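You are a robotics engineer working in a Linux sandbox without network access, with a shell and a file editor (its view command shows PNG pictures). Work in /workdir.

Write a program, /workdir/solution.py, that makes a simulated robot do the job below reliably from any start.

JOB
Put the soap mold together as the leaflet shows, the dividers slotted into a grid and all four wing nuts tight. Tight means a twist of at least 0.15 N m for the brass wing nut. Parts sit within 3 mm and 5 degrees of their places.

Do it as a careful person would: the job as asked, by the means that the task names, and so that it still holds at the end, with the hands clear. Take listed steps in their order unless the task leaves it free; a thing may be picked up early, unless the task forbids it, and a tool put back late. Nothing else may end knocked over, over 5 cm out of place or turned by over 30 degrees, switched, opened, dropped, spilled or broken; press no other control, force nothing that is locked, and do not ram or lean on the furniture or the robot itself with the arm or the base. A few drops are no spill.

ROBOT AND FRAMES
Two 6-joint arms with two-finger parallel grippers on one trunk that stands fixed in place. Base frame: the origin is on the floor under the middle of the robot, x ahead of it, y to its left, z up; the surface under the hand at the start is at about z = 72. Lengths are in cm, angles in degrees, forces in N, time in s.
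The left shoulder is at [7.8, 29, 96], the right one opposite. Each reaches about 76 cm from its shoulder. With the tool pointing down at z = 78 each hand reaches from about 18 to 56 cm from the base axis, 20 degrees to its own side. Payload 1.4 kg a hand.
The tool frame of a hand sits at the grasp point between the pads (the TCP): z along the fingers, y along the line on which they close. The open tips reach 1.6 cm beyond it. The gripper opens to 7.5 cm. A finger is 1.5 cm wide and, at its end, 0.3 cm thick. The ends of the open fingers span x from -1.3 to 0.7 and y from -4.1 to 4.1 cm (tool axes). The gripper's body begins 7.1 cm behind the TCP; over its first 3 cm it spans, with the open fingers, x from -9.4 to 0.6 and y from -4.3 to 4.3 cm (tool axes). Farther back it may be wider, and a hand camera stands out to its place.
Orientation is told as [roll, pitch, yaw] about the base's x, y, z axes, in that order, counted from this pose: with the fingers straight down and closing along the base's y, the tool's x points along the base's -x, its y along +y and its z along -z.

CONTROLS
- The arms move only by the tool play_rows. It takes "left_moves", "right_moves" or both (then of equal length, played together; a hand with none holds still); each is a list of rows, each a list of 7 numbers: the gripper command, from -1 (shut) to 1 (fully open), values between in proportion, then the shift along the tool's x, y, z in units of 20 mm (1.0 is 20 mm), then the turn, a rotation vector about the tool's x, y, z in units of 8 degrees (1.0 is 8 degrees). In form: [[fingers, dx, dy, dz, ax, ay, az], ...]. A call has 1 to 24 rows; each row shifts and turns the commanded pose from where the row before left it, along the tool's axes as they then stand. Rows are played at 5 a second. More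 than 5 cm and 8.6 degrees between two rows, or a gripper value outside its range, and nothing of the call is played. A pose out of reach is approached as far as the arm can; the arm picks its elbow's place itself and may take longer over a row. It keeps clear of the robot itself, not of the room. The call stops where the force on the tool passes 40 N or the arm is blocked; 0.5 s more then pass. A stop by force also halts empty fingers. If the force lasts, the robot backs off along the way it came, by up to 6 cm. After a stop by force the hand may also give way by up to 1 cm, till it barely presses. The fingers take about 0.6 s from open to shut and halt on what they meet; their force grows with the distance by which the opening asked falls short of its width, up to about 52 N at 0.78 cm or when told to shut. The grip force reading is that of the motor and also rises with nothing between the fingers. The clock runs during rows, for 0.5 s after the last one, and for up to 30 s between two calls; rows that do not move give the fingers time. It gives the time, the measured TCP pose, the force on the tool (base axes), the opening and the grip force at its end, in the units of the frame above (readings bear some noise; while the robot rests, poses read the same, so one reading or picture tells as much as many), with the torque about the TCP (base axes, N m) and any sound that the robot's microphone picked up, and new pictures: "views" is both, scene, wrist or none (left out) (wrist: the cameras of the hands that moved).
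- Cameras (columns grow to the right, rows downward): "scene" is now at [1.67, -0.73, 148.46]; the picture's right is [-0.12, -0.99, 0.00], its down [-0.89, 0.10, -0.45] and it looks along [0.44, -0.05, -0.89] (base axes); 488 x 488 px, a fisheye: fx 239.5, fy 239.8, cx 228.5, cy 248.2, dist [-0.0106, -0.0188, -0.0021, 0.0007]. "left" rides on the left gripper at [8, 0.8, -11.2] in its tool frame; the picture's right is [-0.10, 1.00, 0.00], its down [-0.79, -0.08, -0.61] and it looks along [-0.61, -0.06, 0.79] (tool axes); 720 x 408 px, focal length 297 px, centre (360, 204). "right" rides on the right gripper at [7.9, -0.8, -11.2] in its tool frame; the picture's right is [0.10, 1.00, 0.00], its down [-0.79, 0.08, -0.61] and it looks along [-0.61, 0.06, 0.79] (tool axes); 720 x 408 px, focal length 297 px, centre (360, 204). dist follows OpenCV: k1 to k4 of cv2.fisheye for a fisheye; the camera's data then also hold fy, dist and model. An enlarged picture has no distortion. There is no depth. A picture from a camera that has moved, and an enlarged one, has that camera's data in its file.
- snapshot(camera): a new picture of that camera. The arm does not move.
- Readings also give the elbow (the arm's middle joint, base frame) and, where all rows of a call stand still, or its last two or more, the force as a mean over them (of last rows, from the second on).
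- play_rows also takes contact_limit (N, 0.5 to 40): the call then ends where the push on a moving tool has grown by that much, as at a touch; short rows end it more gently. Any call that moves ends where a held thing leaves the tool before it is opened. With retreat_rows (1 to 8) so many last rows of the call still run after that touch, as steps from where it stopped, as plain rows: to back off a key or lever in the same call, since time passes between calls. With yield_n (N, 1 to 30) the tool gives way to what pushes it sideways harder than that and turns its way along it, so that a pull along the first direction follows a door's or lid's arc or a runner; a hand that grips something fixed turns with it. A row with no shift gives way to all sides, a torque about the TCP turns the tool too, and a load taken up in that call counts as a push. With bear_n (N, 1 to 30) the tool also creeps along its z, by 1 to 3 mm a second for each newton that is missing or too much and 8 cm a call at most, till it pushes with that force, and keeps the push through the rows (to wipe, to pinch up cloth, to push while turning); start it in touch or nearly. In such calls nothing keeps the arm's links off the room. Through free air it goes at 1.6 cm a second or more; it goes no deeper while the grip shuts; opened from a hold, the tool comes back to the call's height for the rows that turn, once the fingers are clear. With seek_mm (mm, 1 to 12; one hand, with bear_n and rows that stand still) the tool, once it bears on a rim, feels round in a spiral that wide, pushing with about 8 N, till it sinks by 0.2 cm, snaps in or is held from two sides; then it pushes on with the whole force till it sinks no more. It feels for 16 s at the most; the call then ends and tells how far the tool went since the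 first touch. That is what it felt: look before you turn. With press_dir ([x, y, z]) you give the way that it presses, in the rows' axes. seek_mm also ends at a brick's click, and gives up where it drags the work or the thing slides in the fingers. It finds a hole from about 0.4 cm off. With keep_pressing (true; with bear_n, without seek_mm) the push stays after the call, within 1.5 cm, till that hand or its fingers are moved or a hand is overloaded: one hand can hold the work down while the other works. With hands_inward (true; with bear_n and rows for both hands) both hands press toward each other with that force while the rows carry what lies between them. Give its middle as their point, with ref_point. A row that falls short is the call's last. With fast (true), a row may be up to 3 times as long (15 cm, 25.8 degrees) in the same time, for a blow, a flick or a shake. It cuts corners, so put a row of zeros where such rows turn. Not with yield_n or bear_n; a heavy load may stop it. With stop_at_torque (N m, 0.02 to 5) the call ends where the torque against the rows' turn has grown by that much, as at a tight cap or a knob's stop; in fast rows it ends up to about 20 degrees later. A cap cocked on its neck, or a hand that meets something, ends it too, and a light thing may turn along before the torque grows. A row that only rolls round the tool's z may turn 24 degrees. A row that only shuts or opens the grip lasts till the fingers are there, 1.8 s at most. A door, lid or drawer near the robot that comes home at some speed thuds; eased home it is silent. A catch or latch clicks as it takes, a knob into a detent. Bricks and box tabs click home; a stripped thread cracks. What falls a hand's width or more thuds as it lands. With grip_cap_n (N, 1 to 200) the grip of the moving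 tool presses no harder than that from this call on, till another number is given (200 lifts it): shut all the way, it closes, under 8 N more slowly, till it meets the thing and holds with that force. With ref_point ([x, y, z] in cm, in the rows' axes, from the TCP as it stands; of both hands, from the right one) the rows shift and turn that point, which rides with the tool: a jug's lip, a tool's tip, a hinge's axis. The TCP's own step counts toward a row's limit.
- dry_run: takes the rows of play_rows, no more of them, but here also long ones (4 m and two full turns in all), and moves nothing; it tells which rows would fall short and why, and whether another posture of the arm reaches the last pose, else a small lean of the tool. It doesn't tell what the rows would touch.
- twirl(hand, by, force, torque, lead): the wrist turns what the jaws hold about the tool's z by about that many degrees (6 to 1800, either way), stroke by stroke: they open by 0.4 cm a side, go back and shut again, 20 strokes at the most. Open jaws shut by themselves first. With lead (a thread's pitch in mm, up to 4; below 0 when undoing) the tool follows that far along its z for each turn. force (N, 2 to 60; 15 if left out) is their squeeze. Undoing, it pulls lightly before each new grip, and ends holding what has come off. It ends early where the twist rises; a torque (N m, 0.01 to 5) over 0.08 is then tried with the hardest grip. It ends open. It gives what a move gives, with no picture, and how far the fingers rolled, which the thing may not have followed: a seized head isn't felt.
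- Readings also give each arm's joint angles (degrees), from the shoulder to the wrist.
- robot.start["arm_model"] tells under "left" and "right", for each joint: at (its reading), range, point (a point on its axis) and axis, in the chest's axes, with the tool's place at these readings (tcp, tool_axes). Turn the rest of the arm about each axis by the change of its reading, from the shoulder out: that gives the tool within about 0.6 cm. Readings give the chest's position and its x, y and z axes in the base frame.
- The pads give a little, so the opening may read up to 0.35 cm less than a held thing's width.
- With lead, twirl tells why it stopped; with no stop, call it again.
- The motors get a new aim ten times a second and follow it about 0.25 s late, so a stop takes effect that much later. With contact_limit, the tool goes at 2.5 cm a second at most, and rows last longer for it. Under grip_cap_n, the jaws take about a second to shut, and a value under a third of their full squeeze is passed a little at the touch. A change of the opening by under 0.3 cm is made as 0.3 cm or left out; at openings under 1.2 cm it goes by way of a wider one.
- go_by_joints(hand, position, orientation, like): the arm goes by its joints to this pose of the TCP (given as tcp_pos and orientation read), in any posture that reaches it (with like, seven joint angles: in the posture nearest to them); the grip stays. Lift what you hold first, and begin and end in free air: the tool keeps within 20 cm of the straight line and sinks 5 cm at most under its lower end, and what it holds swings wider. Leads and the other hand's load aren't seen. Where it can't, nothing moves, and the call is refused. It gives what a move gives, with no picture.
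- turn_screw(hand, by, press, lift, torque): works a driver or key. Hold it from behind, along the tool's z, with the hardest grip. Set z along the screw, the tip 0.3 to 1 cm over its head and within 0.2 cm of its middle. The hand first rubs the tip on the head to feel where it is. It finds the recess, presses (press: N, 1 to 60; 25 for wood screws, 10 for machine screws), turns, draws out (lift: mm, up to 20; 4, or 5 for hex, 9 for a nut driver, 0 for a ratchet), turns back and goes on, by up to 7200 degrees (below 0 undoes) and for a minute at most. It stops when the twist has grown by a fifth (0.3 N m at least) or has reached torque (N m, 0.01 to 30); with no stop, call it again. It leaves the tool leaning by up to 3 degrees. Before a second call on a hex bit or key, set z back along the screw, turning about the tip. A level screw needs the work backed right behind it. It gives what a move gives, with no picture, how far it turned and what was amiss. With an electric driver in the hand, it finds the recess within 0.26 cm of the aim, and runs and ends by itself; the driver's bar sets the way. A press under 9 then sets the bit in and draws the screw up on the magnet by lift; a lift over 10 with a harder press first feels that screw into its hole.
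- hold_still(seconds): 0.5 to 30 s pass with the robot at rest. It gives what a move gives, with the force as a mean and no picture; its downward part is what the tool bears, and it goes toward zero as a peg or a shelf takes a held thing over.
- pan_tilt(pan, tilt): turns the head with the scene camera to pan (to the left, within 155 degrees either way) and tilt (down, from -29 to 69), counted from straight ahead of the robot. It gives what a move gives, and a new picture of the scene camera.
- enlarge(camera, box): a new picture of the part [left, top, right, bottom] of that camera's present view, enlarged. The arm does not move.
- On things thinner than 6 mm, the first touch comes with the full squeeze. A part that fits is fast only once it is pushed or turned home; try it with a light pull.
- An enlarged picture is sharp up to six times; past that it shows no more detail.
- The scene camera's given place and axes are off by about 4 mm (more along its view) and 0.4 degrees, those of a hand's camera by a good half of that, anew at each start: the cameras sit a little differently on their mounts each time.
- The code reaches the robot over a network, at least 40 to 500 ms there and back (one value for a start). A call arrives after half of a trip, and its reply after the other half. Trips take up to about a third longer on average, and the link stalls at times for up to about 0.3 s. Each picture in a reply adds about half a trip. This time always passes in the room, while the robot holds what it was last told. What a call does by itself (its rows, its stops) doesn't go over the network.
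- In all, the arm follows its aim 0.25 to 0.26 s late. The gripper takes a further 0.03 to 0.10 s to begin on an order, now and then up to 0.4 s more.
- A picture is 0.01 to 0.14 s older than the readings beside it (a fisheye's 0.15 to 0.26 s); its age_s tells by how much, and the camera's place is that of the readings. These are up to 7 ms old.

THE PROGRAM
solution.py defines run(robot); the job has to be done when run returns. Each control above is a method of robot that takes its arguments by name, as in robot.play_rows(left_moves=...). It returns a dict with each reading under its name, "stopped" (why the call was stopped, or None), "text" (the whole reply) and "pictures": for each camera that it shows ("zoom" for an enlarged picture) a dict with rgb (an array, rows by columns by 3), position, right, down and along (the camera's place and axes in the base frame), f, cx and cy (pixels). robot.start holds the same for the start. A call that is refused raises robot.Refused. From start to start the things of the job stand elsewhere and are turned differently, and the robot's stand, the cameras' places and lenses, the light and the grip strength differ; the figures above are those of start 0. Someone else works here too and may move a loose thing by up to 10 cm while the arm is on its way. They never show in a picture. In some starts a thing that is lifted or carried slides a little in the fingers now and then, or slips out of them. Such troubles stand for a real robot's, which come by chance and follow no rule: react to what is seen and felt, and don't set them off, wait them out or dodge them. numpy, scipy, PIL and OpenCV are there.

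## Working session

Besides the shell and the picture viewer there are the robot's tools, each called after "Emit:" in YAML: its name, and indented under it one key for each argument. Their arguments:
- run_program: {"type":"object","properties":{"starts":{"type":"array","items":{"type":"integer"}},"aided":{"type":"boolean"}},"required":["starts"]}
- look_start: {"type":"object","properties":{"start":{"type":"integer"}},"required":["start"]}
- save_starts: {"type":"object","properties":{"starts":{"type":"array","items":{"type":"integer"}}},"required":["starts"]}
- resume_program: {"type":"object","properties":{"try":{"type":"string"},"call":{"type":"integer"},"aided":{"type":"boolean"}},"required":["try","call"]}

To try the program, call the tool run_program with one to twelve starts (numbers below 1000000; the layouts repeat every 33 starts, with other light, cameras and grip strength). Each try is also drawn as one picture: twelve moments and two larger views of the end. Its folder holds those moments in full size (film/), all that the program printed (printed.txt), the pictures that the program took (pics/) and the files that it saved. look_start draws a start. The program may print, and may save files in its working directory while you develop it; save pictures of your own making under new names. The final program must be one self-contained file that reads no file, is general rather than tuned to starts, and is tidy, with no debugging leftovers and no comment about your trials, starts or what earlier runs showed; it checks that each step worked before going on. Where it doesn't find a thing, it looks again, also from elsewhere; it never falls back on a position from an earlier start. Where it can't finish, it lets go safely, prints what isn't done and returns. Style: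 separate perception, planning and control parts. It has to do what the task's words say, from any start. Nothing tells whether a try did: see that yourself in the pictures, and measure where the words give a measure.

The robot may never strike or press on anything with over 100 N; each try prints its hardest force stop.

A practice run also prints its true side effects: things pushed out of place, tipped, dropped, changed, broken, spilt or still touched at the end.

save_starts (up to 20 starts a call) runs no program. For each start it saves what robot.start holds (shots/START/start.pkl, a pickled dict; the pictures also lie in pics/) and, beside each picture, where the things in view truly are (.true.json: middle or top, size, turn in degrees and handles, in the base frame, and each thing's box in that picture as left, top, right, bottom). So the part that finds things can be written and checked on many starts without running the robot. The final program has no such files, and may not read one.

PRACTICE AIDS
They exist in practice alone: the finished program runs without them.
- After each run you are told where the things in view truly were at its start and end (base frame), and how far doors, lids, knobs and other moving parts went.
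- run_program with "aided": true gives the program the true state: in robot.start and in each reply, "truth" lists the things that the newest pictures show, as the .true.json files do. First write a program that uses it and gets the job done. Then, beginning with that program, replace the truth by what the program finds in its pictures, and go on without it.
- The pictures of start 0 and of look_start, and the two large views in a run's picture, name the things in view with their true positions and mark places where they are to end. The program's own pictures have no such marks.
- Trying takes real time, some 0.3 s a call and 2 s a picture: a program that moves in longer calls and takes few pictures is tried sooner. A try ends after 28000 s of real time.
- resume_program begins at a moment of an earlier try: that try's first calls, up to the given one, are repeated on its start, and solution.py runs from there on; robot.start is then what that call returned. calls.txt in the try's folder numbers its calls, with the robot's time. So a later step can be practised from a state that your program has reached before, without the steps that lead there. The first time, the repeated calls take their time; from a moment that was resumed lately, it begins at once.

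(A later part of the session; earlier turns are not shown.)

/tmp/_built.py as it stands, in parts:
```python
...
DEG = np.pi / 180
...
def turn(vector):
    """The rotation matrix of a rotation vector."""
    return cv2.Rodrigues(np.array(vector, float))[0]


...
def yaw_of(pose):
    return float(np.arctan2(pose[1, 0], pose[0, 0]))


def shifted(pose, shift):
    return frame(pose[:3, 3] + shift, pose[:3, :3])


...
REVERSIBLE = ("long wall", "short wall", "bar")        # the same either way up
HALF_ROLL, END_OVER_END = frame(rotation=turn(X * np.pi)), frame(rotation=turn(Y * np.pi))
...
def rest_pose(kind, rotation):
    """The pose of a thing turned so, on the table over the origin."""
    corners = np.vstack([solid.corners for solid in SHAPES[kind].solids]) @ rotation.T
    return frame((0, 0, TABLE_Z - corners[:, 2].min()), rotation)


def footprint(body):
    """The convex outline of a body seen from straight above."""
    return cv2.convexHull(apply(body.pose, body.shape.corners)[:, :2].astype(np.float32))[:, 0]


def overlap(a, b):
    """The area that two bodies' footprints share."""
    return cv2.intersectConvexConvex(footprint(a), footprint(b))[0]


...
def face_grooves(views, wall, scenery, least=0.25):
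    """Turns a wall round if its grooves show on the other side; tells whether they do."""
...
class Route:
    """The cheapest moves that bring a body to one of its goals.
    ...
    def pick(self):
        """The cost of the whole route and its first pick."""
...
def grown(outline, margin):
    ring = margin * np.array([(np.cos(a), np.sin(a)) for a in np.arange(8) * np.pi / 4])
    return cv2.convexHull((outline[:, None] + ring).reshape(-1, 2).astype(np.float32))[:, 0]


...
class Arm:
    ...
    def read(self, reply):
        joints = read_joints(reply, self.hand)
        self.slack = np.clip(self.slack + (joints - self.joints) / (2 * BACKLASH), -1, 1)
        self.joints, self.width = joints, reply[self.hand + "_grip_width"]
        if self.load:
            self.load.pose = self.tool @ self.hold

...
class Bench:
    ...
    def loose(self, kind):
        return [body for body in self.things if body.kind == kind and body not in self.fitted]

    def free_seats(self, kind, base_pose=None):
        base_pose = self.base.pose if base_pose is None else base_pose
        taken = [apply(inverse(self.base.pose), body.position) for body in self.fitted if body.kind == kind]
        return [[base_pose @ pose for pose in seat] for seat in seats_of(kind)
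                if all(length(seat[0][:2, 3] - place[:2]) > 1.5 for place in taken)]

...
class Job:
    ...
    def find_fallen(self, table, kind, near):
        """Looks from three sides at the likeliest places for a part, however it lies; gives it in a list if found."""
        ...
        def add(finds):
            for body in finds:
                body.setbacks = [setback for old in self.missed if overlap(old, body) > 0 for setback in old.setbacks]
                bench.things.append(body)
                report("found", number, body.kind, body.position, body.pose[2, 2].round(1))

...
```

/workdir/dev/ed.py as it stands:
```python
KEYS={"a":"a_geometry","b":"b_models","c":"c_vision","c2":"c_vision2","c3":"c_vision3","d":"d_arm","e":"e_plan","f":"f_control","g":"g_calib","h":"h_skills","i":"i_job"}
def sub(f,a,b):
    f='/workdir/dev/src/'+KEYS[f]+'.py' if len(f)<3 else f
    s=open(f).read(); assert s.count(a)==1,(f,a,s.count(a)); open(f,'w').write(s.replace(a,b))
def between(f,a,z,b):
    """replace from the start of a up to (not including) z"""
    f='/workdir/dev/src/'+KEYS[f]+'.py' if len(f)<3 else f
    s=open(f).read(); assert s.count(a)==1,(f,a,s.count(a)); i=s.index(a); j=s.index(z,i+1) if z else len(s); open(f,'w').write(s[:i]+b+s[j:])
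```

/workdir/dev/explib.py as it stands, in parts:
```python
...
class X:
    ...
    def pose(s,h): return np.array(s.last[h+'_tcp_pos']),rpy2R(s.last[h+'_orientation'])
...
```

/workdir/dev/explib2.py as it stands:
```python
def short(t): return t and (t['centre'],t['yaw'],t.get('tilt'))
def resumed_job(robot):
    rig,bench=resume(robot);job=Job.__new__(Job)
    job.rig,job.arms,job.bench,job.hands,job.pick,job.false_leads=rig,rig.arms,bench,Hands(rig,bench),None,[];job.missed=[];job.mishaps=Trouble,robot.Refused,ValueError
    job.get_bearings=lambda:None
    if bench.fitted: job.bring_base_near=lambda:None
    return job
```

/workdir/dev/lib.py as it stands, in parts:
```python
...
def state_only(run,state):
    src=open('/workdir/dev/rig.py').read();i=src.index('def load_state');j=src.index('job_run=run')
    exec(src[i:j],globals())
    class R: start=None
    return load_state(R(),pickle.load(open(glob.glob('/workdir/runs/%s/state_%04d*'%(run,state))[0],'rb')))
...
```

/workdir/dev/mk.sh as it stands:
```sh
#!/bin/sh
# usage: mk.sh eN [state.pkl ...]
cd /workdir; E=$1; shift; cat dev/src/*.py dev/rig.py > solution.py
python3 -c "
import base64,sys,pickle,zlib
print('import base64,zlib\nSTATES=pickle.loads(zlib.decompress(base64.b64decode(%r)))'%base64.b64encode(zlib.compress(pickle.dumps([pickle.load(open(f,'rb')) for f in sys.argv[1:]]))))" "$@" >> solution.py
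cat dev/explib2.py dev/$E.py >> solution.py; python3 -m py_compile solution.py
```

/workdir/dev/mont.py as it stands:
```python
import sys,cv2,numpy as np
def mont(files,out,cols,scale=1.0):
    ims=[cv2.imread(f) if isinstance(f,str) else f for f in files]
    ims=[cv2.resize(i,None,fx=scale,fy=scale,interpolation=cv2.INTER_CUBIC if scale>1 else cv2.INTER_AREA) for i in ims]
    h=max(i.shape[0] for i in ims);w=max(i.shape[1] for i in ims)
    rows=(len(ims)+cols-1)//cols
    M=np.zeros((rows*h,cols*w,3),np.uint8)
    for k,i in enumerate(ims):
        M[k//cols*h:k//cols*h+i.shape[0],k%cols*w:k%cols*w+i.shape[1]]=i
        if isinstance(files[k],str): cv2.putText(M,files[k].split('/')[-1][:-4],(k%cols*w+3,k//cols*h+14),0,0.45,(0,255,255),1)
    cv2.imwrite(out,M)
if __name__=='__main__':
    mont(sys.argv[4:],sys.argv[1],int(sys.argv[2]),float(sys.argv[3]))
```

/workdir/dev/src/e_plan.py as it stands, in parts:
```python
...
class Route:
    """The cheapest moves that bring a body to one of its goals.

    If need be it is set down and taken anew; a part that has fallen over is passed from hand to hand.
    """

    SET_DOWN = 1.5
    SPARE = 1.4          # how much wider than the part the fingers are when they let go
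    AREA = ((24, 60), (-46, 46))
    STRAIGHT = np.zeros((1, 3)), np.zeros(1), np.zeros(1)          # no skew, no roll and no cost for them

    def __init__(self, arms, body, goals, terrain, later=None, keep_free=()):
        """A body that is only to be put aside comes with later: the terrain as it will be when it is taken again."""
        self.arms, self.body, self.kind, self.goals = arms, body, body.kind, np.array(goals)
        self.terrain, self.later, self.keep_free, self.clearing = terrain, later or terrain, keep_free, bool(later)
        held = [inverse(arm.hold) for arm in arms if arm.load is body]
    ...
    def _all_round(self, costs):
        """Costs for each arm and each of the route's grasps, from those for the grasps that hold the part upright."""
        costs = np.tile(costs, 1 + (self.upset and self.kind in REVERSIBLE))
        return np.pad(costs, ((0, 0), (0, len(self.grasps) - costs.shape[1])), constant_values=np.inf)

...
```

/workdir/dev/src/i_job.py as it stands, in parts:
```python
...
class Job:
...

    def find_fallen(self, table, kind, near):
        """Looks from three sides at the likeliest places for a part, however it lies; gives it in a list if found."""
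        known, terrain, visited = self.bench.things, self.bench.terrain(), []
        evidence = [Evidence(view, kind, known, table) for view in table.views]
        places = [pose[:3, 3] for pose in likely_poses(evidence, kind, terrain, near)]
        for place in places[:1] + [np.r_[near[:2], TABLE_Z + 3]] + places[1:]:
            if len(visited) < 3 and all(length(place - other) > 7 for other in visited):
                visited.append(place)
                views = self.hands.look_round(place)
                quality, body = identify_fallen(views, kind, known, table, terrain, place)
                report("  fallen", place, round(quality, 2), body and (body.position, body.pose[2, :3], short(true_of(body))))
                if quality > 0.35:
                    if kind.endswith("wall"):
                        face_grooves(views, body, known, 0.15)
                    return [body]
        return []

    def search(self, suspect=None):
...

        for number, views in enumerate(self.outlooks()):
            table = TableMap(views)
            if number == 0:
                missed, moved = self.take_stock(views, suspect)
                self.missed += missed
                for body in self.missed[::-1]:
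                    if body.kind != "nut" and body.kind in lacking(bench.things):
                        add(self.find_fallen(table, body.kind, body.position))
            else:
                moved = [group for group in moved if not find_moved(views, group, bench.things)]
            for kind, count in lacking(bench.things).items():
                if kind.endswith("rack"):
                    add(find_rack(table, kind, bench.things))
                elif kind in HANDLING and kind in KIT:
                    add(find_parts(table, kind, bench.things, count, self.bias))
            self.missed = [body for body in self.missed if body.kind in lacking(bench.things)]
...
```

```bash
cd /workdir/dev; sed -n 1,345p src/h_skills.py | grep -v "report(" 
```

```text
# ======================================================================================
# Control: taking, setting down and fitting parts
# ======================================================================================

HOVER = 0.5                  # how high a part is held over what it is to go into
TAPS, TAPS_PER_LOOK = 48, 8
THREAD = 0.1                 # the studs' pitch
THREAD_START = 0.55          # how high a nut is over its seat once its thread has taken
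TIGHT = 0.26                 # the twist, in N m, at which a nut is left
WING_ROOM = 5.4              # an opening at which the fingers pass round a nut's wings


class Astray(Trouble):
    """A thing is not where it was believed to be."""

    def __init__(self, body, what):
        super().__init__(f"the {body.kind} {what}")
        self.body = body


class Bench:
    """What is known of the things on the table."""

    def __init__(self, things):
        self.things, self.fitted, self.tight = things, [], []
        self.base = next(body for body in things if body.kind == "base")

    def groups(self):
        """Bodies that move together."""
        mold = [self.base] + self.fitted
        return [mold] + rigid_groups([body for body in self.things if body not in mold])

    def loose(self, kind):
        return [body for body in self.things if body.kind == kind and body not in self.fitted]

    def free_seats(self, kind, base_pose=None):
        base_pose = self.base.pose if base_pose is None else base_pose
        taken = [apply(inverse(self.base.pose), body.position) for body in self.fitted if body.kind == kind]
        return [[base_pose @ pose for pose in seat] for seat in seats_of(kind)
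                if all(length(seat[0][:2, 3] - place[:2]) > 1.5 for place in taken)]

    def nearest_stud(self, point):
        """Where a nut sits on the stud that is nearest to a point."""
        return min((apply(self.base.pose, seat[0][:3, 3]) for seat in seats_of("nut")), key=lambda place: length(place - point))

    def put_on_stud(self, nut, height):
        """Notes that a nut is on the stud nearest to it, at about a height over its seat."""
        nut.pose = flat(*self.nearest_stud(nut.position) + Z * np.clip(height, 0, THREAD_START), yaw_of(nut.pose))
        if nut not in self.fitted:
            self.fitted.append(nut)

    def terrain(self, *without):
        return Terrain([body for body in self.things if body not in without])


def clamped(hold, kind):
    """A part's pose in the tool's axes once the jaws have centred it and turned it square to themselves.

    If the part is the same either way up, the side that the hand comes from is its top.
    """
    if kind in REVERSIBLE and hold[2, 2] > 0.5:
        hold = hold @ END_OVER_END
    normal = hold[:3, 2 if pinches(inverse(hold)) else 1]
    aim = Y * np.sign(normal[1])
    hold = twisted(hold, np.r_[0, 0, 0, unit(np.cross(normal, aim)) * angle_between(normal, aim)], GRIP_POINT)
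    return shifted(hold, -Y * apply(hold, Z * HUB_HEIGHT / 2 * (kind == "nut"))[1])


def play_of(load, tool, eye):
    """How a part may be off in the fingers. A nut is too small to show how far it is from the camera."""
    if load.kind == "nut":
        sight = tool_axes(apply(load.pose, Z) - eye, tool[:3, 1])
        return np.hstack([spread_of((0.25, 0.04, 0), 0, sight), spread_of(0, (2, 3, 5), tool[:3, :3])])
    shift, pitch = (0.15, 1.2) if load.kind == "green divider" else (0.3, 3.0)
    return spread_of((shift, 0.04, shift), (0.4, pitch, 0.4), tool[:3, :3])


def feet(body, pose=None):
    """The two ends of a part's lower edge."""
    reach = 0.0 if body.kind == "nut" else body.shape.high[0] - 1.0
    return apply(body.pose if pose is None else pose, [(x, 0, body.shape.low[2]) for x in both(reach)])


class Hands:
    """The robot's ways of handling parts, each checked by sight and by feel."""

    def __init__(self, rig, bench):
        self.rig, self.bench = rig, bench
        self.views = []                   # the pictures of the last look

    # ---- looking ----

    def look(self, arm, unsure=None, slack=(0.4, 3), wide=None, close=None):
        """Fits the hand, its load and the things near it to new pictures.

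        A body that is unsure may be off by the slack, in cm and degrees. Wide is a point to show with the head
        camera too, close one to enlarge.
        """
        if arm.stretched:
            self.rig.pause(1.0)
        trim, hold, arm.trim = arm.trim, arm.hold, np.eye(4)
        if arm.load:
            arm.take_hold(arm.load, arm.settled_hold)
        self.views = [self.rig.hand_view(arm)] + ([self.rig.close_view(arm, close, 7)] if close is not None else [])
        riders = len(self.views)
        if wide is not None:
            self.views.append(self.rig.head_view_of(wide, 36))
        hand = Body("robot", arm.tool, PALM)
        movers = [hand] + self.views + self.bench.things
        before, outcomes = [mover.pose for mover in movers], []
        for doubt in (1, 3):
            set_poses(movers, before)
            match = self._match(arm, hand, riders, unsure, slack, doubt)
            qualities = [match.quality(*some) for some in ([], [arm.load], [unsure]) if match.expected(*some) > 10] or [0]
            outcomes.append((np.mean(qualities) / doubt ** 0.15, match, [mover.pose for mover in movers]))
            if min(qualities) > 0.4:
                break
        _, match, poses = max(outcomes, key=lambda outcome: outcome[0])
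        if match.quality() > 0.15:
            set_poses(movers, poses)
            trim = hand.pose @ inverse(arm.model.tool(arm.true_joints))
            hold = inverse(hand.pose) @ arm.load.pose if arm.load else None
        else:
            set_poses(movers, before)
        arm.trim, arm.hold = trim, hold
        if arm.load:
            slide = twist_between(arm.settled_hold, hold)
            if length(slide[:3]) > 0.4 or length(slide[3:]) > 4 * DEG:
                arm.take_hold(arm.load, hold)
        return match

    def _match(self, arm, hand, riders, unsure, slack, doubt):
        """Fits first the hand to the things round it, then its load, then all together.

        The first views ride on the hand. They say little about their own distance, which is left to the arm's model.
        """
        views, things, load = self.views, self.bench.things, [arm.load] if arm.load else []
        groups = [[body for body in group if body is not arm.load] for group in self.bench.groups()]
        groups = [group for group in groups
                  if any(b.kind not in ROUGH_KINDS and length(b.position - hand.position) < 32 for b in group)]
        targets = [body for group in groups for body in group if body.kind not in ROUGH_KINDS]
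        sight = tool_axes(hand.position - views[0].eye, hand.pose[:3, 1])
        main = [Freedom(views[:riders] + [hand] + load, hand.position, doubt * spread_of((0.25, 0.25, 0.03), 0.5, sight))]
        main += [freedom for group in groups if unsure in group for freedom in resting_freedoms(group, *slack)]
        main += [Freedom([view], view.eye, spread_of(0.15, 0.15)) for view in views[riders:]]
        others = [sliding(group, 0.15, 4 if group[0].kind == "nut" else 0.5) for group in groups if unsure not in group]
        fit(views, targets, main, things, searches=2 + (doubt > 1), gap=6.0)
        if load:
            main.append(Freedom(load, apply(hand.pose, GRIP_POINT),
                                play_of(arm.load, hand.pose, views[0].eye) * doubt ** 0.7))
            fit(views, load, main[-1:], things, searches=2, gap=4.0)
        return fit(views, load + targets, main + others, things, searches=0, gap=5.0)

    def look_round(self, point):
        """Views of a place from the head and from two more sides."""
        views = []
        for _ in range(2):
            eyes = [view.eye for view in views] or [self.rig.fisheye["position"]]
            arm, tool = viewpoint([arm for arm in self.rig.arms if not arm.load], self.bench.terrain(), point, eyes)
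            arm.opening = FULL_OPENING
            if not views:
                self.park(arm)
                self.park(self.other(arm))
                views.append(self.rig.head_view_of(point, 44))
            self.travel(arm, tool)
            self.look(arm)
            views.append(self.views[0])
        return views

    def inspect(self, arm, body):
        """Finds out just how a body near the hand rests on the table."""
        believed, things = body.pose, self.bench.things
        if body.kind == "nut":
            quality = self.look(arm, body, (0.4, 10), close=body.position).quality(body)
            if quality < 0.4:
                others = [other for other in things if other is not body]
                spot = brass_near(self.views, apply(believed, 0.85 * Z), others)
                rival, nut = identify_nut(self.views, spot, others, 0.3)
                if rival > quality:
                    quality, body.pose = rival, nut.pose
        else:
            quality = self.look(arm, body, (0.4, 2.5), wide=body.position).quality(body)
            group = next(group for group in self.bench.groups() if body in group)
            if quality > 0.6 * LEAST_QUALITY and find_lengthwise(self.views, group, body, things):
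                quality = self.look(arm, body, (0.4, 2.5), wide=body.position).quality(body)
        if quality < LEAST_QUALITY:
            body.pose = believed
            raise Astray(body, "is not where it was")
        if body.kind.endswith("wall"):
            face_grooves(self.views, body, things)

    # ---- moving ----

    def _check(self, arm, done):
        if arm.load and (arm.width < 0.12 or "left the tool" in (self.rig.stop or "")):
            body, arm.load, arm.hold = arm.load, None, None
            raise Astray(body, "has slipped out of the fingers")
        if not done:
            raise Trouble(f"the {arm.hand} arm was stopped: {self.rig.stop}")

    def line(self, arm, *goals, **options):
        self._check(arm, self.rig.line(arm, *goals, **options))

    def other(self, arm):
        return next(other for other in self.rig.arms if other is not arm)

    def _fly(self, arm, joints):
        other = self.other(arm)
        obstacles = [body for body in self.bench.things if body is not arm.load]
        if not other.parked:
            obstacles += gripper_bodies(other.tool, other.width) + other.links()[-1:]
        for _ in range(3):
            legs = way_through_air(arm, Terrain(obstacles), joints)
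            path = [step for leg, pace in zip(legs, (2.0, 3.0, 2.0)) if np.abs(leg[-1] - leg[0]).max() > 0.002
                    for step in spaced(arm.side, leg, pace)]
            done = not path or self.rig.follow({arm: path})
            if self.rig.stop != OUT_OF_REACH:
                break
        self._check(arm, done)

    def park(self, arm):
        if not arm.parked:
            arm.trim = np.eye(4)
            self._fly(arm, posture(PARKED, arm.side))

    def travel(self, arm, tool, alone=True):
        """Takes a hand through the air to a pose, with the other arm out of the way."""
        if alone:
            self.park(self.other(arm))
        if length(arm.tool[:3, 3] - tool[:3, 3]) > 8:
            arm.trim = np.eye(4)
        self._fly(arm, arm.joints_for(tool))

    def back_off(self, arm, distance=3.5):
        """Draws the hand up from where it is: leaning toward its own axis, or also tilting, as far as the reach asks."""
        goals = [shifted(arm.tool, distance * unit(Z - lean * arm.tool[:3, 2])) for lean in (0.5, 1, 3)]
        straight = [goal for goal in goals if joint_margin(arm.joints_for(goal)) > 1 * DEG]
        done = bool(straight) and self.rig.line(arm, straight[0])
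        if not straight or self.rig.stop == OUT_OF_REACH:
            done = self.rig.follow({arm: spaced(arm.side, [arm.joints, nearest_joints(arm, goals[0])], 1.5)})
        self._check(arm, done)

    def let_go(self, arm, opening):
        arm.load = arm.hold = None
        self.rig.set_opening([arm], opening)

    # ---- taking and setting down ----

    def take(self, pick):
        """Takes a body and lifts it a little. Tells False if a look has shown that the pick must be planned anew."""
        arm, body, rig = pick.arm, pick.body, self.rig
        arm.opening = pick.opening
        self.travel(arm, pick.before(pick.tool))
        planned, small = level_pose(body), body.kind == "nut"
        self.inspect(arm, body)
        change = twist_between(planned, level_pose(body))
        if length(change[:3]) > 1.0 or length(change[3:]) > 12 * DEG:
            return False
        tool = pick.tool
        thin = body.kind.endswith("divider") and pinches(pick.grasp)
        self.line(arm, pick.before(tool), shifted(tool, Z * (0.15 if small else 0.4 if thin else 0)), pace=1.0)
        if thin:
            self.touch_down(arm, tool, 1.5)
        if small:
            rig.settle(arm, tool, FINGER_TIP, [0.12, 0.25, 0.07] + [2 * DEG] * 3, 4)
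        if pick.skew.any() or body.fallen:
            rig.set_opening([arm], 0, grip_cap_n=6)
        rig.set_opening([arm], 0, grip_cap_n=200)
        surplus = 0 if pick.skewed else arm.width - grip_width(body.kind, pick.grasp)
        if arm.width < 0.12 or not -0.4 < surplus < (0.05 if small else 0.4):
            self.let_go(arm, pick.opening)
            self.back_off(arm)
            raise Astray(body, "did not come to sit well in the fingers")
        turned = twisted(body.pose, np.r_[0, 0, 0, pick.skew], apply(tool, GRIP_POINT))
        arm.take_hold(body, clamped(inverse(arm.tool) @ turned, body.kind))
        self.line(arm, shifted(arm.tool, Z * 2.0), pace=0.8)
        return True

    def touch_down(self, arm, tool, newtons=4.0):
        """Lowers the hand past a pose till it stays behind its command; tells whether it or its load has met something."""
        press = min(arm.press_depth(newtons), 0.5)
        for depth in press + np.array([0.1, 0.35, 0.6, 0.85]):
            self.line(arm, shifted(tool, -Z * depth), pace=0.3, free=False)
            if arm.tool[2, 3] - (tool[2, 3] - depth) > max(0.6 * press, 0.2):
                return True
        return False

    def set_down(self, arm, rest):
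        """Sets the load down on the table and finds out how it has come to rest."""
        body, grasp = arm.load, inverse(arm.hold)
        tool = resting_tools(body.kind, rest[None], grasp[None])[0, 0]
        self.travel(arm, shifted(tool, Z * 2.0))
        self.line(arm, shifted(tool, Z * 0.4), pace=0.8)
        self.touch_down(arm, tool)
        landed = body.pose
        if pinches(grasp) and rest[2, 2] > 0.9:
            self.let_go(arm, arm.width + 0.7)
            away = -unit(tool[:3, 2] * (1, 1, 0))
            self.line(arm, shifted(arm.tool, 2.0 * away + 0.3 * Z), pace=0.4, free=False)
        else:
            self.let_go(arm, min(arm.width + 2.0, FULL_OPENING))
        self.back_off(arm)
        body.pose = shifted(rest, (landed[:3, 3] - rest[:3, 3]) * (1, 1, 0))
        planned = body.pose   # DEV
        self.inspect(arm, body)
        if abs(body.pose[2, 2] - rest[2, 2]) > 0.7:
            body.bad_rests.append(rest[:3, 3])

    def drag(self, drag):
        """Draws a body along with the fingertips and finds out how it has come to rest."""
        arm, body, start = drag.arm, drag.body, drag.body.position
        arm.opening = 3.0
        self.travel(arm, Pick.before(shifted(drag.tool, Z * 1.5)))
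        self.inspect(arm, body)
        if length(body.position - start) > 1.5:
            return
        tool = shifted(drag.tool, body.position - start)
        body.setbacks.append((arm, inverse(body.pose) @ tool))
        self.rig.set_opening([arm], drag.opening)
        self.line(arm, shifted(tool, Z * 2.5), shifted(tool, Z * 0.5), pace=0.8)
        self.touch_down(arm, tool, 2.5)
        pressed = shifted(tool, Z * (arm.tool[2, 3] - tool[2, 3] - arm.press_depth(3.0)))
        self.line(arm, pressed, shifted(pressed, drag.shift), pace=0.5, free=False)
        body.pose = shifted(body.pose, drag.shift)
        self.back_off(arm)
        self.rig.set_opening([arm], 3.0)
        self.inspect(arm, body)
        if length(body.position - start) > 1.5:
            body.setbacks = []

    def withdraw(self, arm, width):
        """Opens the fingers round a part that the other hand holds, and draws them back along their length."""
        self.let_go(arm, min(width + Meetings.PLAY, FULL_OPENING))
```

```bash
cd /workdir/dev; sed -n 346,688p src/h_skills.py | grep -v "report(" 
```

```text
        self.line(arm, arm.tool @ frame(-Z * Meetings.BACK), pace=1.0)

    def hand_over(self, giver, pose, grasp):
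        """Holds the load out at a pose, where the other hand takes it with a grasp, unless it has slid on the way."""
        body, hold, taker = giver.load, giver.hold, self.other(giver)
        self.travel(giver, pose @ inverse(hold))
        quality = self.look(giver, wide=body.position).quality(body)   # BARE
        slide = twist_between(hold, giver.hold)
        if length(slide[:3]) > 1.0 or length(slide[3:]) > 8 * DEG:
            return
        width = float(grip_width(body.kind, grasp))
        taker.opening = min(width + Meetings.PLAY, FULL_OPENING)
        self.travel(taker, body.pose @ grasp @ frame(-Z * Meetings.BACK), alone=False)
        self._check(giver, True)
        try:
            self.line(taker, body.pose @ grasp, pace=0.8)
            self.rig.set_opening([taker], 0)
            self._check(giver, True)
            if abs(taker.width - width) > 0.4:
                raise Trouble(f"the {taker.hand} hand did not close well on the {body.kind}")
        except Trouble:
            self.withdraw(taker, width)
            raise
        giver.load = None
        taker.take_hold(body, clamped(inverse(taker.tool) @ body.pose, body.kind))
        self.withdraw(giver, giver.width)
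        self.park(giver)
        self._check(taker, True)
        quality = self.look(taker, wide=body.position).quality(body)   # BARE
        if body.kind.endswith("wall") and face_grooves(self.views, body, self.bench.things, 0.15):
            taker.take_hold(body, inverse(taker.tool) @ body.pose)

    # ---- drawing the base ----

    def draw_base(self, goal):
        """Draws the base to a goal with both hands on its near studs."""
        rig, base = self.rig, self.bench.base
        grasps = {arm: stud_grasp(arm, self.bench.terrain(base), base, goal)[1] for arm in rig.arms}
        for arm in rig.arms:
            self.park(arm)
        for arm, grasp in grasps.items():
            arm.opening = 2.6
            self.travel(arm, shifted(base.pose @ grasp, Z * 5), alone=False)
            if self.look(arm, base, (0.3, 1)).quality(base) < LEAST_QUALITY:
                raise Astray(base, "is not where it was")
        for arm, grasp in grasps.items():
            self.line(arm, shifted(base.pose @ grasp, Z * 4.5), base.pose @ grasp, pace=1.2)
        rig.set_opening(rig.arms, 0, grip_cap_n=200)
        if min(arm.width for arm in rig.arms) > 0.2:
            holds = {arm: inverse(base.pose) @ arm.tool for arm in rig.arms}
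            aim = base.pose
            for _ in range(3):
                start, aim = aim, twisted(aim, twist_between(base.pose, goal), aim[:3, 3])
                count = int(length(aim[:3, 3] - start[:3, 3]) / 1.0) + 2
                poses = np.array([blend(start, aim, share) for share in np.linspace(0, 1, count)[1:]])
                paths = {arm: arm.joints_for(poses @ holds[arm]) for arm in rig.arms}
                good = min(np.cumprod((joint_margin(path) > 0) & (body_margin(np.nan_to_num(path), arm.side) > 0)).sum()
                           for arm, path in paths.items())
                if good == 0 or not rig.follow({arm: list(path[:good]) for arm, path in paths.items()}, free=False):
                    break
                studs = [apply(arm.tool @ inverse(holds[arm]), (-STUD_X, arm.side * STUD_Y, STUD_TOP - 3)) for arm in rig.arms]
                yaw = np.arctan2(*(studs[0] - studs[1])[1::-1]) - np.pi / 2
                base.pose = flat(*np.mean(studs, 0)[:2], TABLE_Z, yaw) @ frame(X * STUD_X)
                if good < len(poses) or length(base.position - goal[:3, 3]) < 0.6:
                    break
            rig.follow({arm: [arm.joints] for arm in rig.arms}, free=False)
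        rig.set_opening(rig.arms, 2.6)
        for arm in rig.arms:
            self.line(arm, shifted(arm.tool, Z * 5.5))
        planned = base.pose   # DEV
        match = self.look(rig.arms[0], base, (0.4, 1), wide=base.position)   # BARE

    # ---- fitting ----

    def over(self, seat, height, offset=(0, 0)):
        """The pose at a height over a seat that is given in the base's axes."""
        return shifted(self.bench.base.pose @ seat, np.r_[offset, height])

    def height_over(self, body, seat):
        """How high the higher end of a part is over its seat."""
        return float((feet(body) - feet(body, self.over(seat, 0)))[:, 2].max())

    def align(self, arm, seat, height):
        """Brings the load near a place over its seat and finds out just where it is."""
        body, base = arm.load, self.bench.base
        for _ in range(4):
            match = self.look(arm, base, (0.2, 0.5), wide=0.6 * body.position + 0.4 * base.position,
                              close=body.position if body.kind == "nut" else None)
            miss = feet(body) - feet(body, self.over(seat, height))
            if match.quality(base, *self.bench.fitted) < LEAST_QUALITY:
                raise Astray(base, "is not where it was")
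            if match.quality(body) < 0.6 * LEAST_QUALITY:
                raise Trouble(f"the {body.kind} does not sit in the fingers as it should")
            if body.kind.endswith("wall") and face_grooves(self.views, body, self.bench.things, 0.4):
                arm.take_hold(body, inverse(arm.tool) @ body.pose)
                raise Trouble(f"the {body.kind} faces the wrong way")
            if np.abs(miss).max() < 0.8:
                return
            self.line(arm, self.over(seat, height) @ inverse(arm.hold), pace=0.8)

    def tap(self, arm, seat, level, search):
        """Lifts the load just clear of a level at which it meets the mold and lowers it; tells if it has gone in."""
        body, aim = arm.load, search.aim()
        enough, lever = 0.22 if body.kind == "nut" else 0.55, body.shape.high[0] - 1.0
        tool = self.over(seat, level + aim[2], aim[:2]) @ flat(0, 0, 0, aim[3] / lever) @ inverse(arm.hold)
        way = [shifted(arm.tool, Z * max(tool[2, 3] + HOVER - arm.tool[2, 3], 0))]
        self._check(arm, self.rig.land(arm, way + [shifted(tool, Z * HOVER * share) for share in (1, 1, 0.5, 0)], 2.0))
        ends = feet(body) - feet(body, self.over(seat, level))
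        landing = np.r_[ends.mean(0), (ends[1] - ends[0]) @ body.pose[:3, 1] / 2]
        for newtons, least in ((2.5, 0.12), (3.0, 0.3), (3.0, 0.45), (0, np.inf)):
            sunk = level + search.height - self.height_over(body, seat)
            if not least < sunk < enough:
                break
            self._check(arm, self.rig.press(arm, newtons))
        search.last = aim, landing
        if sunk < enough:
            search.missed()
        return sunk >= enough

    def enter(self, arm, seat):
        """Taps about over a seat till the load goes in; gives how much higher than believed the seat is felt to be.

        A green divider goes in twice: with its own slots, and then into those of the white ones.
        """
        kind = arm.load.kind
        levels = [HANDLING[kind].level] + [DIVIDER_HEIGHT / 2] * (kind == "green divider")
        self.grasp = inverse(arm.hold)   # DEV
        self.travel(arm, self.over(seat, levels[0] + 1.1) @ inverse(arm.hold))
        self.align(arm, seat, levels[0] + 0.8)
        search = SeatSearch(unit(arm.tool[:3, 3] - self.views[0].eye), kind != "nut")
        for number in range(1, TAPS):
            if not self.tap(arm, seat, levels[0], search):
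                if number % TAPS_PER_LOOK == 0:
                    self.lower(arm, seat, levels[0] + search.height + 0.8)
                    self.align(arm, seat, levels[0] + search.height + 0.8)
            elif len(levels) > 1:
                levels.pop(0)
                self.lower(arm, seat, levels[0] + search.height + HOVER + 0.2)
            elif kind != "nut" or self.catch_thread(arm, seat):
                return search.height
            else:
                search.missed()
        self.lower(arm, seat, HANDLING[kind].level + 1.3)
        raise Trouble(f"the {kind} does not go into its seat")

    def lower(self, arm, seat, height, wiggle=0.0):
        """Lowers the load to a height over its seat; with a wiggle, it also leads it round in circles there."""
        goal, angles = self.over(seat, height), np.linspace(0, 4 * np.pi, 17)
        sizes = wiggle * np.sin(angles / 4) ** 0.5 if wiggle else []
        poses = [goal] + [goal @ flat(size * np.cos(angle), size * np.sin(angle), 0, 0.1 * size * np.sin(1.5 * angle))
                          for size, angle in zip(sizes, angles)]
        tools = np.array(poses) @ inverse(arm.hold)
        path = self.rig.line_path(arm, tools[:1], 0.6) + list(arm.joints_for(tools)[1:])
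        self._check(arm, self.rig.follow({arm: path}, free=False))

    def push_home(self, arm, seat):
        """Lowers a load that has gone in onto its seat; where it sticks, it is eased and tried again."""
        body, top = arm.load, HANDLING[arm.load.kind].level
        for wiggle, enough in ((0, 0.35), (0, 0.35), (0.4, 0.9), (0.7, 0.9), (0.7, 0.9), (1.0, 0.9)):
            self.lower(arm, seat, max(self.height_over(body, seat) - 2.0, -0.4) if wiggle else -0.4, wiggle)
            height = self.height_over(body, seat)
            if height < enough:
                return True
            if not wiggle:
                self.lower(arm, seat, min(height + 0.5, top - 0.5))
        return False

    def sight_in_mold(self, arm, body):
        """A copy of a fitted part as new pictures show it: as high and as turned as believed, unless they deny it."""
        bench, small = self.bench, body.kind == "nut"
        others = [other for other in bench.things if other is not body]
        for again in (False, True):
            if again:
                self.travel(arm, shifted(arm.tool, Z * 4 + Y * 5 * arm.side))
            match = self.look(arm, bench.base, (0.2, 0.5), wide=None if small and not again else bench.base.position,
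                              close=body.position if small else None)
            if match.quality(bench.base, *bench.fitted) < LEAST_QUALITY:
                raise Astray(bench.base, "is not where it was")
            rated = []
            for spin, rise in itertools.product(np.arange(0, 180, 22.5) * DEG if small else [0], (0, 0.3)):
                seen = Body(body.kind, body.pose @ flat(0, 0, 0, spin))
                spread = spread_of((0.03, 0.03, 0.03 + rise), (0, 0, 8) if small else (0, 0.1 + 4 * rise, 0), body.pose[:3, :3])
                quality = fit(self.views, [seen], [Freedom([seen], seen.position, spread)], others, 2, 3.0).quality()
                rated.append((quality - 0.4 * rise - 0.04 * np.sin(spin), seen))
            quality, seen = max(rated, key=lambda pair: pair[0])
            if quality > (1 if small else 0.6) * LEAST_QUALITY:
                return seen
        bench.fitted.remove(body)
        raise Astray(body, "has not stayed in the mold")

    def fit_in(self, arm, goal):
        """Lowers the load into its seat, lets go of it and checks that it sits there."""
        body, seat = arm.load, inverse(self.bench.base.pose) @ goal
        felt = shifted(seat, Z * self.enter(arm, seat))
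        for _ in range(3):
            if not self.push_home(arm, felt):
                self.lower(arm, felt, HANDLING[body.kind].level + 1.3)
                raise Trouble(f"the {body.kind} sticks on the way to its seat")
            grasp = inverse(arm.hold)
            self.let_go(arm, arm.width + 1.2)
            body.pose = self.over(seat, 0)
            self.bench.fitted.append(body)
            self.back_off(arm)
            seen = self.sight_in_mold(arm, body)
            if self.height_over(seen, seat) < 0.3:
                return
            self.travel(arm, shifted(seen.pose @ grasp, Z * 3))
            self.line(arm, seen.pose @ grasp, pace=0.8)
            self.grip(arm, body, seen.pose)
            self.bench.fitted.remove(body)
            felt = seat
        raise Trouble(f"the {body.kind} does not stay down in its seat")

    def grip(self, arm, body, pose):
        """Shuts the fingers on a part in the mold."""
        self.rig.set_opening([arm], 0)
        if not abs(arm.width - HANDLING[body.kind].thickness) < 0.28:
            self.let_go(arm, HANDLING[body.kind].thickness + 1.2)
            raise Trouble(f"the fingers did not close well on the {body.kind} in the mold")
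        arm.take_hold(body, clamped(inverse(arm.tool) @ pose, body.kind))

    # ---- screwing ----

    def wind(self, arm, axis, angle, newtons=0.0, step=7.5 * DEG, **options):
        """Turns the hand about an upright axis, bearing down a little; tells whether the twist has stopped it."""
        shares = np.linspace(0, 1, int(abs(angle) / step) + 2)[1:]
        path = arm.joints_for(np.array([twisted(arm.tool, np.r_[0, 0, 0, Z * angle * share], axis) for share in shares]))
        if joint_margin(path).min() < -1 * DEG:
            raise Trouble(f"the {arm.hand} arm cannot turn round the stud")
        commands = [command + Chain(joints, arm.side).bend(-Z * newtons)
                    for command, joints in zip(arm.commands_along(path), path)]
        done = self.rig.send({arm: commands}, **options)
        resisted = "torque grew" in (self.rig.stop or "")
        self._check(arm, done or resisted)
        return resisted

    def catch_thread(self, arm, seat):
        """Gives a nut on a stud's tip half a turn, and tries with a light pull whether its thread has taken."""
        nut, axis = arm.load, self.over(seat, 0)[:3, 3]
        start = yaw_of(arm.tool)
        cocked = self.wind(arm, axis, -190 * DEG, newtons=2.0, stop_at_torque=0.2)
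        low = nut.position[2]
        if not cocked:
            self._check(arm, self.rig.press(arm, -max(4.0, 0.9 / Chain(arm.joints, arm.side).give(Z))))
        if not cocked and nut.position[2] - low < 0.3:
            self.rig.follow({arm: [arm.joints]}, free=False)
            return True
        self.wind(arm, axis, (start - yaw_of(arm.tool)) % (2 * np.pi), newtons=-1.0)
        self.lower(arm, seat, HANDLING["nut"].level + 0.8)
        return False

    def swing_to(self, arm, nut, tool):
        """Brings the open hand to a nut's stud, and turns it about the stud till it is turned as in a pose."""
        arm.opening = WING_ROOM
        if length((arm.tool[:3, 3] - tool[:3, 3]) * (1, 1, 0.4)) > 2.0:
            self.travel(arm, shifted(tool, Z * 2.8))
        wrist = arm.joints_for(tool)[5] - arm.joints[5]
        angle = wrist + (yaw_of(tool) - yaw_of(arm.tool) - wrist + np.pi) % (2 * np.pi) - np.pi
        if abs(angle) > 4 * DEG:
            self.wind(arm, nut.position, angle)

    def sight_nut(self, arm, nut):
        """Finds out how a nut stands on its stud; gives its height over its seat."""
        nut.pose = self.sight_in_mold(arm, nut).pose
        height = height_on_stud(nut)
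        self.bench.put_on_stud(nut, height)
        return height

    def feel_bar(self, arm, nut):
        """Sets a fingertip on the bar beside a nut; gives how much higher the hand is than its arm's model says."""
        self.swing_to(arm, nut, bar_touch(arm, nut, self.bench.base))
        self.sight_nut(arm, nut)
        tool = bar_touch(arm, nut, self.bench.base)
        self.line(arm, shifted(tool, Z * 0.6), pace=0.8)
        if not self.touch_down(arm, tool, 2.5):
            raise Trouble("a bar is not felt where it is seen")
        error = TABLE_Z + NUT_SEAT - lowest_corner(arm.model.tool(arm.true_joints))[2]
        self.line(arm, shifted(arm.tool, Z * 0.7), pace=0.8)
        return error

    def regrip(self, arm, nut, error, look):
        """Takes a nut on its stud by the hub, with the wrist wound back; gives the turn that a stroke can make.

        The hand's height goes by the felt error of its arm's model, since its camera says little about it.
        """
        self.swing_to(arm, nut, next_stroke(arm, nut)[0])
        if look:
            self.sight_nut(arm, nut)
            self.swing_to(arm, nut, next_stroke(arm, nut)[0])
        arm.trim = shifted(arm.trim, Z * (arm.model.tool(arm.true_joints)[2, 3] + error - arm.tool[2, 3]))
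        tool, angle = next_stroke(arm, nut)
        if length(arm.tool[:3, 3] - tool[:3, 3]) > 1.0:
            self.line(arm, tool, pace=0.8)
        self.rig.settle(arm, tool, FINGER_TIP, [0.15, 0.2, 0.08] + [2 * DEG] * 3, 4)
        self.grip(arm, nut, nut.pose)
        return angle

    def release_nut(self, arm, nut, height):
        """Lets go of a nut that is on a stud, at about a height over its seat."""
        self.let_go(arm, WING_ROOM)
        self.bench.put_on_stud(nut, height)

    def start_nut(self, arm, goal):
        """Brings the held nut onto a stud's thread."""
        self.enter(arm, inverse(self.bench.base.pose) @ goal)
        self.release_nut(arm, arm.load, THREAD_START)

    def stroke(self, arm, nut, angle):
        """Turns a held nut down by an angle and lets go; tells whether it has resisted, and again when tried slowly."""
        axis, height, yaw = nut.position.copy(), height_on_stud(nut), yaw_of(arm.tool)
        try:
            return self.wind(arm, axis, angle, stop_at_torque=TIGHT) \
                and self.wind(arm, axis, -16 * DEG, step=1.5 * DEG, stop_at_torque=TIGHT)
        except Astray:
            raise Trouble("the fingers have slid off a nut on its stud") from None
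        finally:
            turned = (yaw - yaw_of(arm.tool) + 0.2) % (2 * np.pi) - 0.2
            self.release_nut(arm, nut, height - THREAD * turned / (2 * np.pi))

    def tighten(self, arm, nut):
        """Turns a nut down by half turns till it is tight, and checks that it sits on its bar."""
        error = self.feel_bar(arm, nut)
        for number in range(24):
            if self.stroke(arm, nut, self.regrip(arm, nut, error, look=number % 4 == 0)):
                self.back_off(arm, 2.5)
                if self.sight_nut(arm, nut) > 0.3:
                    raise Trouble("a nut binds before it is down on its bar")
                return
        raise Trouble("a nut does not come tight")
```

```bash
cd /workdir/dev; cat > p.py <<'E'
from ed import *
sub('e','''        costs = np.tile(costs, 1 + (self.upset and self.kind in REVERSIBLE))
''','''        if self.upset and self.kind in REVERSIBLE:
            costs = np.hstack([costs, np.add(costs, self.REVERSING * self.kind.endswith("wall"))])
''')
sub('e','''    SPARE = 1.4  ''','''    REVERSING = 4.0      # the cost of standing a fallen wall on what was its top
    SPARE = 1.4  ''')
sub('i','''    def find_fallen(self, table, kind, near):
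        """Looks from three sides at the likeliest places for a part, however it lies; gives it in a list if found."""
        known, terrain, visited = self.bench.things, self.bench.terrain(), []
''','''    def find_fallen(self, table, lost):
        """Looks from three sides at the likeliest places for a part, however it lies; gives it in a list if found."""
        kind, near, known, terrain, visited = lost.kind, lost.position, self.bench.things, self.bench.terrain(), []
''')
sub('i','''                        face_grooves(views, body, known, 0.15)
                    return [body]''','''                        face_grooves(views, body, known, 0.15)
                        if body.pose[2, 2] < 0.5 and body.pose[:3, 0] @ lost.pose[:3, 0] < 0:
                            body.pose = body.pose @ END_OVER_END
                    return [body]''')
sub('i','''add(self.find_fallen(table, body.kind, body.position))''','''add(self.find_fallen(table, body))''')
E
python3 p.py; grep -n "find_fallen" src/* *.py | head; sed -n 330,383p src/e_plan.py; ls /workdir/runs/053_start67/*.pkl | head -30
```

```text
src/i_job.py:131:    def find_fallen(self, table, lost):
src/i_job.py:167:                        add(self.find_fallen(table, body))
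p.py:8:sub('i','''    def find_fallen(self, table, kind, near):
p.py:11:''','''    def find_fallen(self, table, lost):
p.py:20:sub('i','''add(self.find_fallen(table, body.kind, body.position))''','''add(self.find_fallen(table, body))''')
    skews = np.array([turn_of(turn(Z * yaw) @ turn(body.pose[:3, 0] * roll)) for yaw, roll in pairs * DEG])
    return skews, pairs[:, 1], 3.0 * pairs.any(1) + ((pairs / (30, 25)) ** 2).sum(1)


class Meetings:
    """Poses in the air at which one hand can pass a part to the other, coming from either side at right angles."""

    POSES = np.array([flat(x, y, 94, yaw) @ frame(rotation=turn(X * roll)) for x, y in ((37, 0), (43, 5), (43, -5))
                      for yaw in np.add.outer((0, 180), (0, 22, -22, 45, -45)).ravel() * DEG
                      for roll in np.arange(45, 360, 90) * DEG])
    PLANES = np.array([turn(X * roll) @ (np.cos(slope), np.sin(slope), 0) for slope in np.arange(4, 180, 6) * DEG
                       for roll in np.add.outer((0, 90, 180, 270), (30, 45, 60)).ravel() * DEG])
    PLAY, BACK, COST = 2.4, 6.0, 3.0

    def __init__(self, arms, kind, grasps):
        self.arms, self.kind, self.grasps = arms, kind, grasps
        self.reach = [self._reach(arm, grasps) for arm in arms]
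        self.low, self.high = self._extents(grasps)

    def _reach(self, arm, grasps):
        """For each pose and grasp, how awkward it is to hold it and to draw back from it."""
        tools = self.POSES[:, None] @ grasps
        cost = np.full(tools.shape[:2], np.inf)
        inward = (tools[..., 1, 2] * arm.side < -0.3) & (tools[..., 2, 2] < -0.3)
        cost[inward] = np.maximum(*(reach_cost(arm, tools[inward] @ frame(-Z * back)) for back in (0, self.BACK)))
        return cost

    def _extents(self, grasps):
        """From where to where an open hand reaches, across the planes that may part it from the other."""
        extents = []
        for grasp, width in zip(grasps, grip_width(self.kind, grasps)):
            points = Terrain.HAND + np.outer(Terrain.SIDES * (width + self.PLAY) / 2, Y)
            depths = apply(grasp, points) @ self.PLANES.T
            extents.append((depths.min(0), depths.max(0)))
        return np.moveaxis(np.array(extents, np.float32), 1, 0)

    def best(self, giver, onward, grasps=None):
        """For each of a giver's grasps: the cost of passing the part on and going on from there, pose and new grasp."""
        number = self.arms.index(giver)
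        giving, high = (self.reach[number], self.high) if grasps is None \
            else (self._reach(giver, grasps), self._extents(grasps)[1])
        taking = self.reach[1 - number] + onward[1 - number] + grasp_cost(self.kind, self.grasps, False)
        least, choice = np.full(len(high), np.inf), np.zeros((len(high), 2), int)
        for pose, (gives, takes) in enumerate(zip(giving, taking)):
            old, new = np.nonzero(np.isfinite(gives))[0], np.nonzero(np.isfinite(takes))[0]
            if len(old) and len(new):
                gaps = (self.low[new] - high[old, None]).max(2)
                costs = gives[old, None] + takes[new] + shortage(gaps - 0.3, 1.5) + self.COST
                better = costs.min(1) < least[old]
                least[old[better]] = costs.min(1)[better]
                choice[old[better]] = np.column_stack([np.full(len(old), pose), new[costs.argmin(1)]])[better]
        return least, self.POSES[choice[:, 0]], self.grasps[choice[:, 1]]


/workdir/runs/053_start67/log.pkl
/workdir/runs/053_start67/state_0013_calibrated.pkl
/workdir/runs/053_start67/state_0115_drawn.pkl
/workdir/runs/053_start67/state_0160_long_wall.pkl
/workdir/runs/053_start67/state_0175_long_wall.pkl
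/workdir/runs/053_start67/state_0222_short_wall.pkl
/workdir/runs/053_start67/state_0265_short_wall.pkl
/workdir/runs/053_start67/state_0295_white_divider.pkl
/workdir/runs/053_start67/state_0376_white_divider.pkl
/workdir/runs/053_start67/state_0397_green_divider.pkl
/workdir/runs/053_start67/state_0416_green_divider.pkl
/workdir/runs/053_start67/state_0435_green_divider.pkl
/workdir/runs/053_start67/state_0455_green_divider.pkl
/workdir/runs/053_start67/state_0489_bar.pkl
/workdir/runs/053_start67/state_0524_bar.pkl
/workdir/runs/053_start67/state_0551_nut.pkl
/workdir/runs/053_start67/state_0662_tight.pkl
/workdir/runs/053_start67/state_0681_nut.pkl
/workdir/runs/053_start67/state_0785_tight.pkl
/workdir/runs/053_start67/state_0805_nut.pkl
/workdir/runs/053_start67/state_0904_tight.pkl
/workdir/runs/053_start67/state_0943_nut.pkl
/workdir/runs/053_start67/state_1039_tight.pkl
/workdir/runs/053_start67/state_1057_tight.pkl
/workdir/runs/053_start67/state_1077_tight.pkl
/workdir/runs/053_start67/state_1094_tight.pkl
```

```bash
cd /workdir; cat > /tmp/t6.py <<'E'
exec(open('/workdir/dev/lib.py').read())
rig,bench=state_only('053_start67',175)
r=np.random.default_rng(0)
for kind in ('short wall',):
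    body=bench.loose(kind)[0]
    n=0
    while n<12:
        pose=shifted(rest_pose(kind,turn(Z*r.uniform(0,6.28))@turn(X*r.choice([-1,1])*np.pi/2)),np.r_[r.uniform(28,62),r.uniform(-48,40),0])
        body.pose=pose
        if any(overlap(body,o)>0 for o in bench.things if o is not body): continue
        n+=1;out=[]
        for rev in (0,4,np.inf):
            Route.REVERSING=rev
            route=Route(rig.arms,body,sum(bench.free_seats(kind),[]),bench.terrain(body),None,[grown(footprint(bench.base),3)])
            out.append(route.pick()[0])
        print(pose[:2,3],round(yaw_of(pose)/DEG),np.array(out),flush=True)
E
time python3 /tmp/t6.py
```

```text
[59.03  5.38] -67 [4.1  4.19 4.19]
[57.35 -0.35] -97 [3.92 3.92 3.92]
[ 51.41 -13.77] -113 [5.59 5.59 5.59]
[36.14 29.13] -60 [3.9 3.9 3.9]
[42.97 36.  ] -134 [3.94 4.21 4.21]
[33.06 37.59] -16 [4.41 5.29 5.29]
[ 59.4  -24.58] -71 [4.4  4.85 4.85]
[53.77 -2.88] -101 [4.   4.06 4.06]
[30.25 26.04] -26 [3.91 4.8  4.8 ]
[42.63 37.01] 24 [3.88 3.88 3.88]
[ 60.61 -15.49] -135 [4.07 4.12 4.12]
[37.17 27.95] 111 [3.9  3.93 3.93]
real	2m43.032s
user	2m37.018s
sys	0m3.937s
```

```bash
cd /workdir; sh dev/mk.sh e22; cp -r dev/src dev/bak/src_055; cat dev/sum.py; cat dev/tr.sh
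```

```text
import sys,re,glob
for d in sorted(glob.glob('/workdir/runs/%s_*'%sys.argv[1]),key=lambda d:int(d.split('start')[-1])):
    if len(sys.argv)>2 and d.split('start')[-1] not in sys.argv[2:]: continue
    out=[];taps=0;hand='';last=None
    try: L=open(d+'/trace.txt').read().splitlines()
    except FileNotFoundError: continue
    for l in L:
        w=l.split()
        if len(w)<3: continue
        if w[2]=='tap': taps+=1
        elif w[2]=='take': hand=w[3][0]
        elif w[2]=='FITTED': out.append('%s%s%d'%(w[3][0].upper(),hand,taps));taps=0
        elif w[2]=='set': out.append('.')
        elif w[2]=='TIGHT': out.append('T')
        elif w[2] in('TROUBLE','FURTHER'):
            t=' '.join(w[3:]).replace('the ','')[:44]
            if t!=last or not out[-1].startswith('['): out.append('[%s%s %s]'%(w[0],'/t%d'%taps if taps else '',t))
            last=t;taps=0
    print(d.split('start')[-1]+':',' '.join(out).replace('. ','.'),'+t%d'%taps if taps else '')
#!/bin/sh
# tr.sh RUN from to [pattern]
awk -v a=$2 -v b=$3 '$1>=a && $1<=b {$2="";print}' /workdir/runs/$1/trace.txt | grep -E "${4:-.}" | sed 's/  */ /g; s/\[ /[/g; s/ \]/]/g; s/\b0\.\([0-9]\)/.\1/g' | cut -c1-170
```

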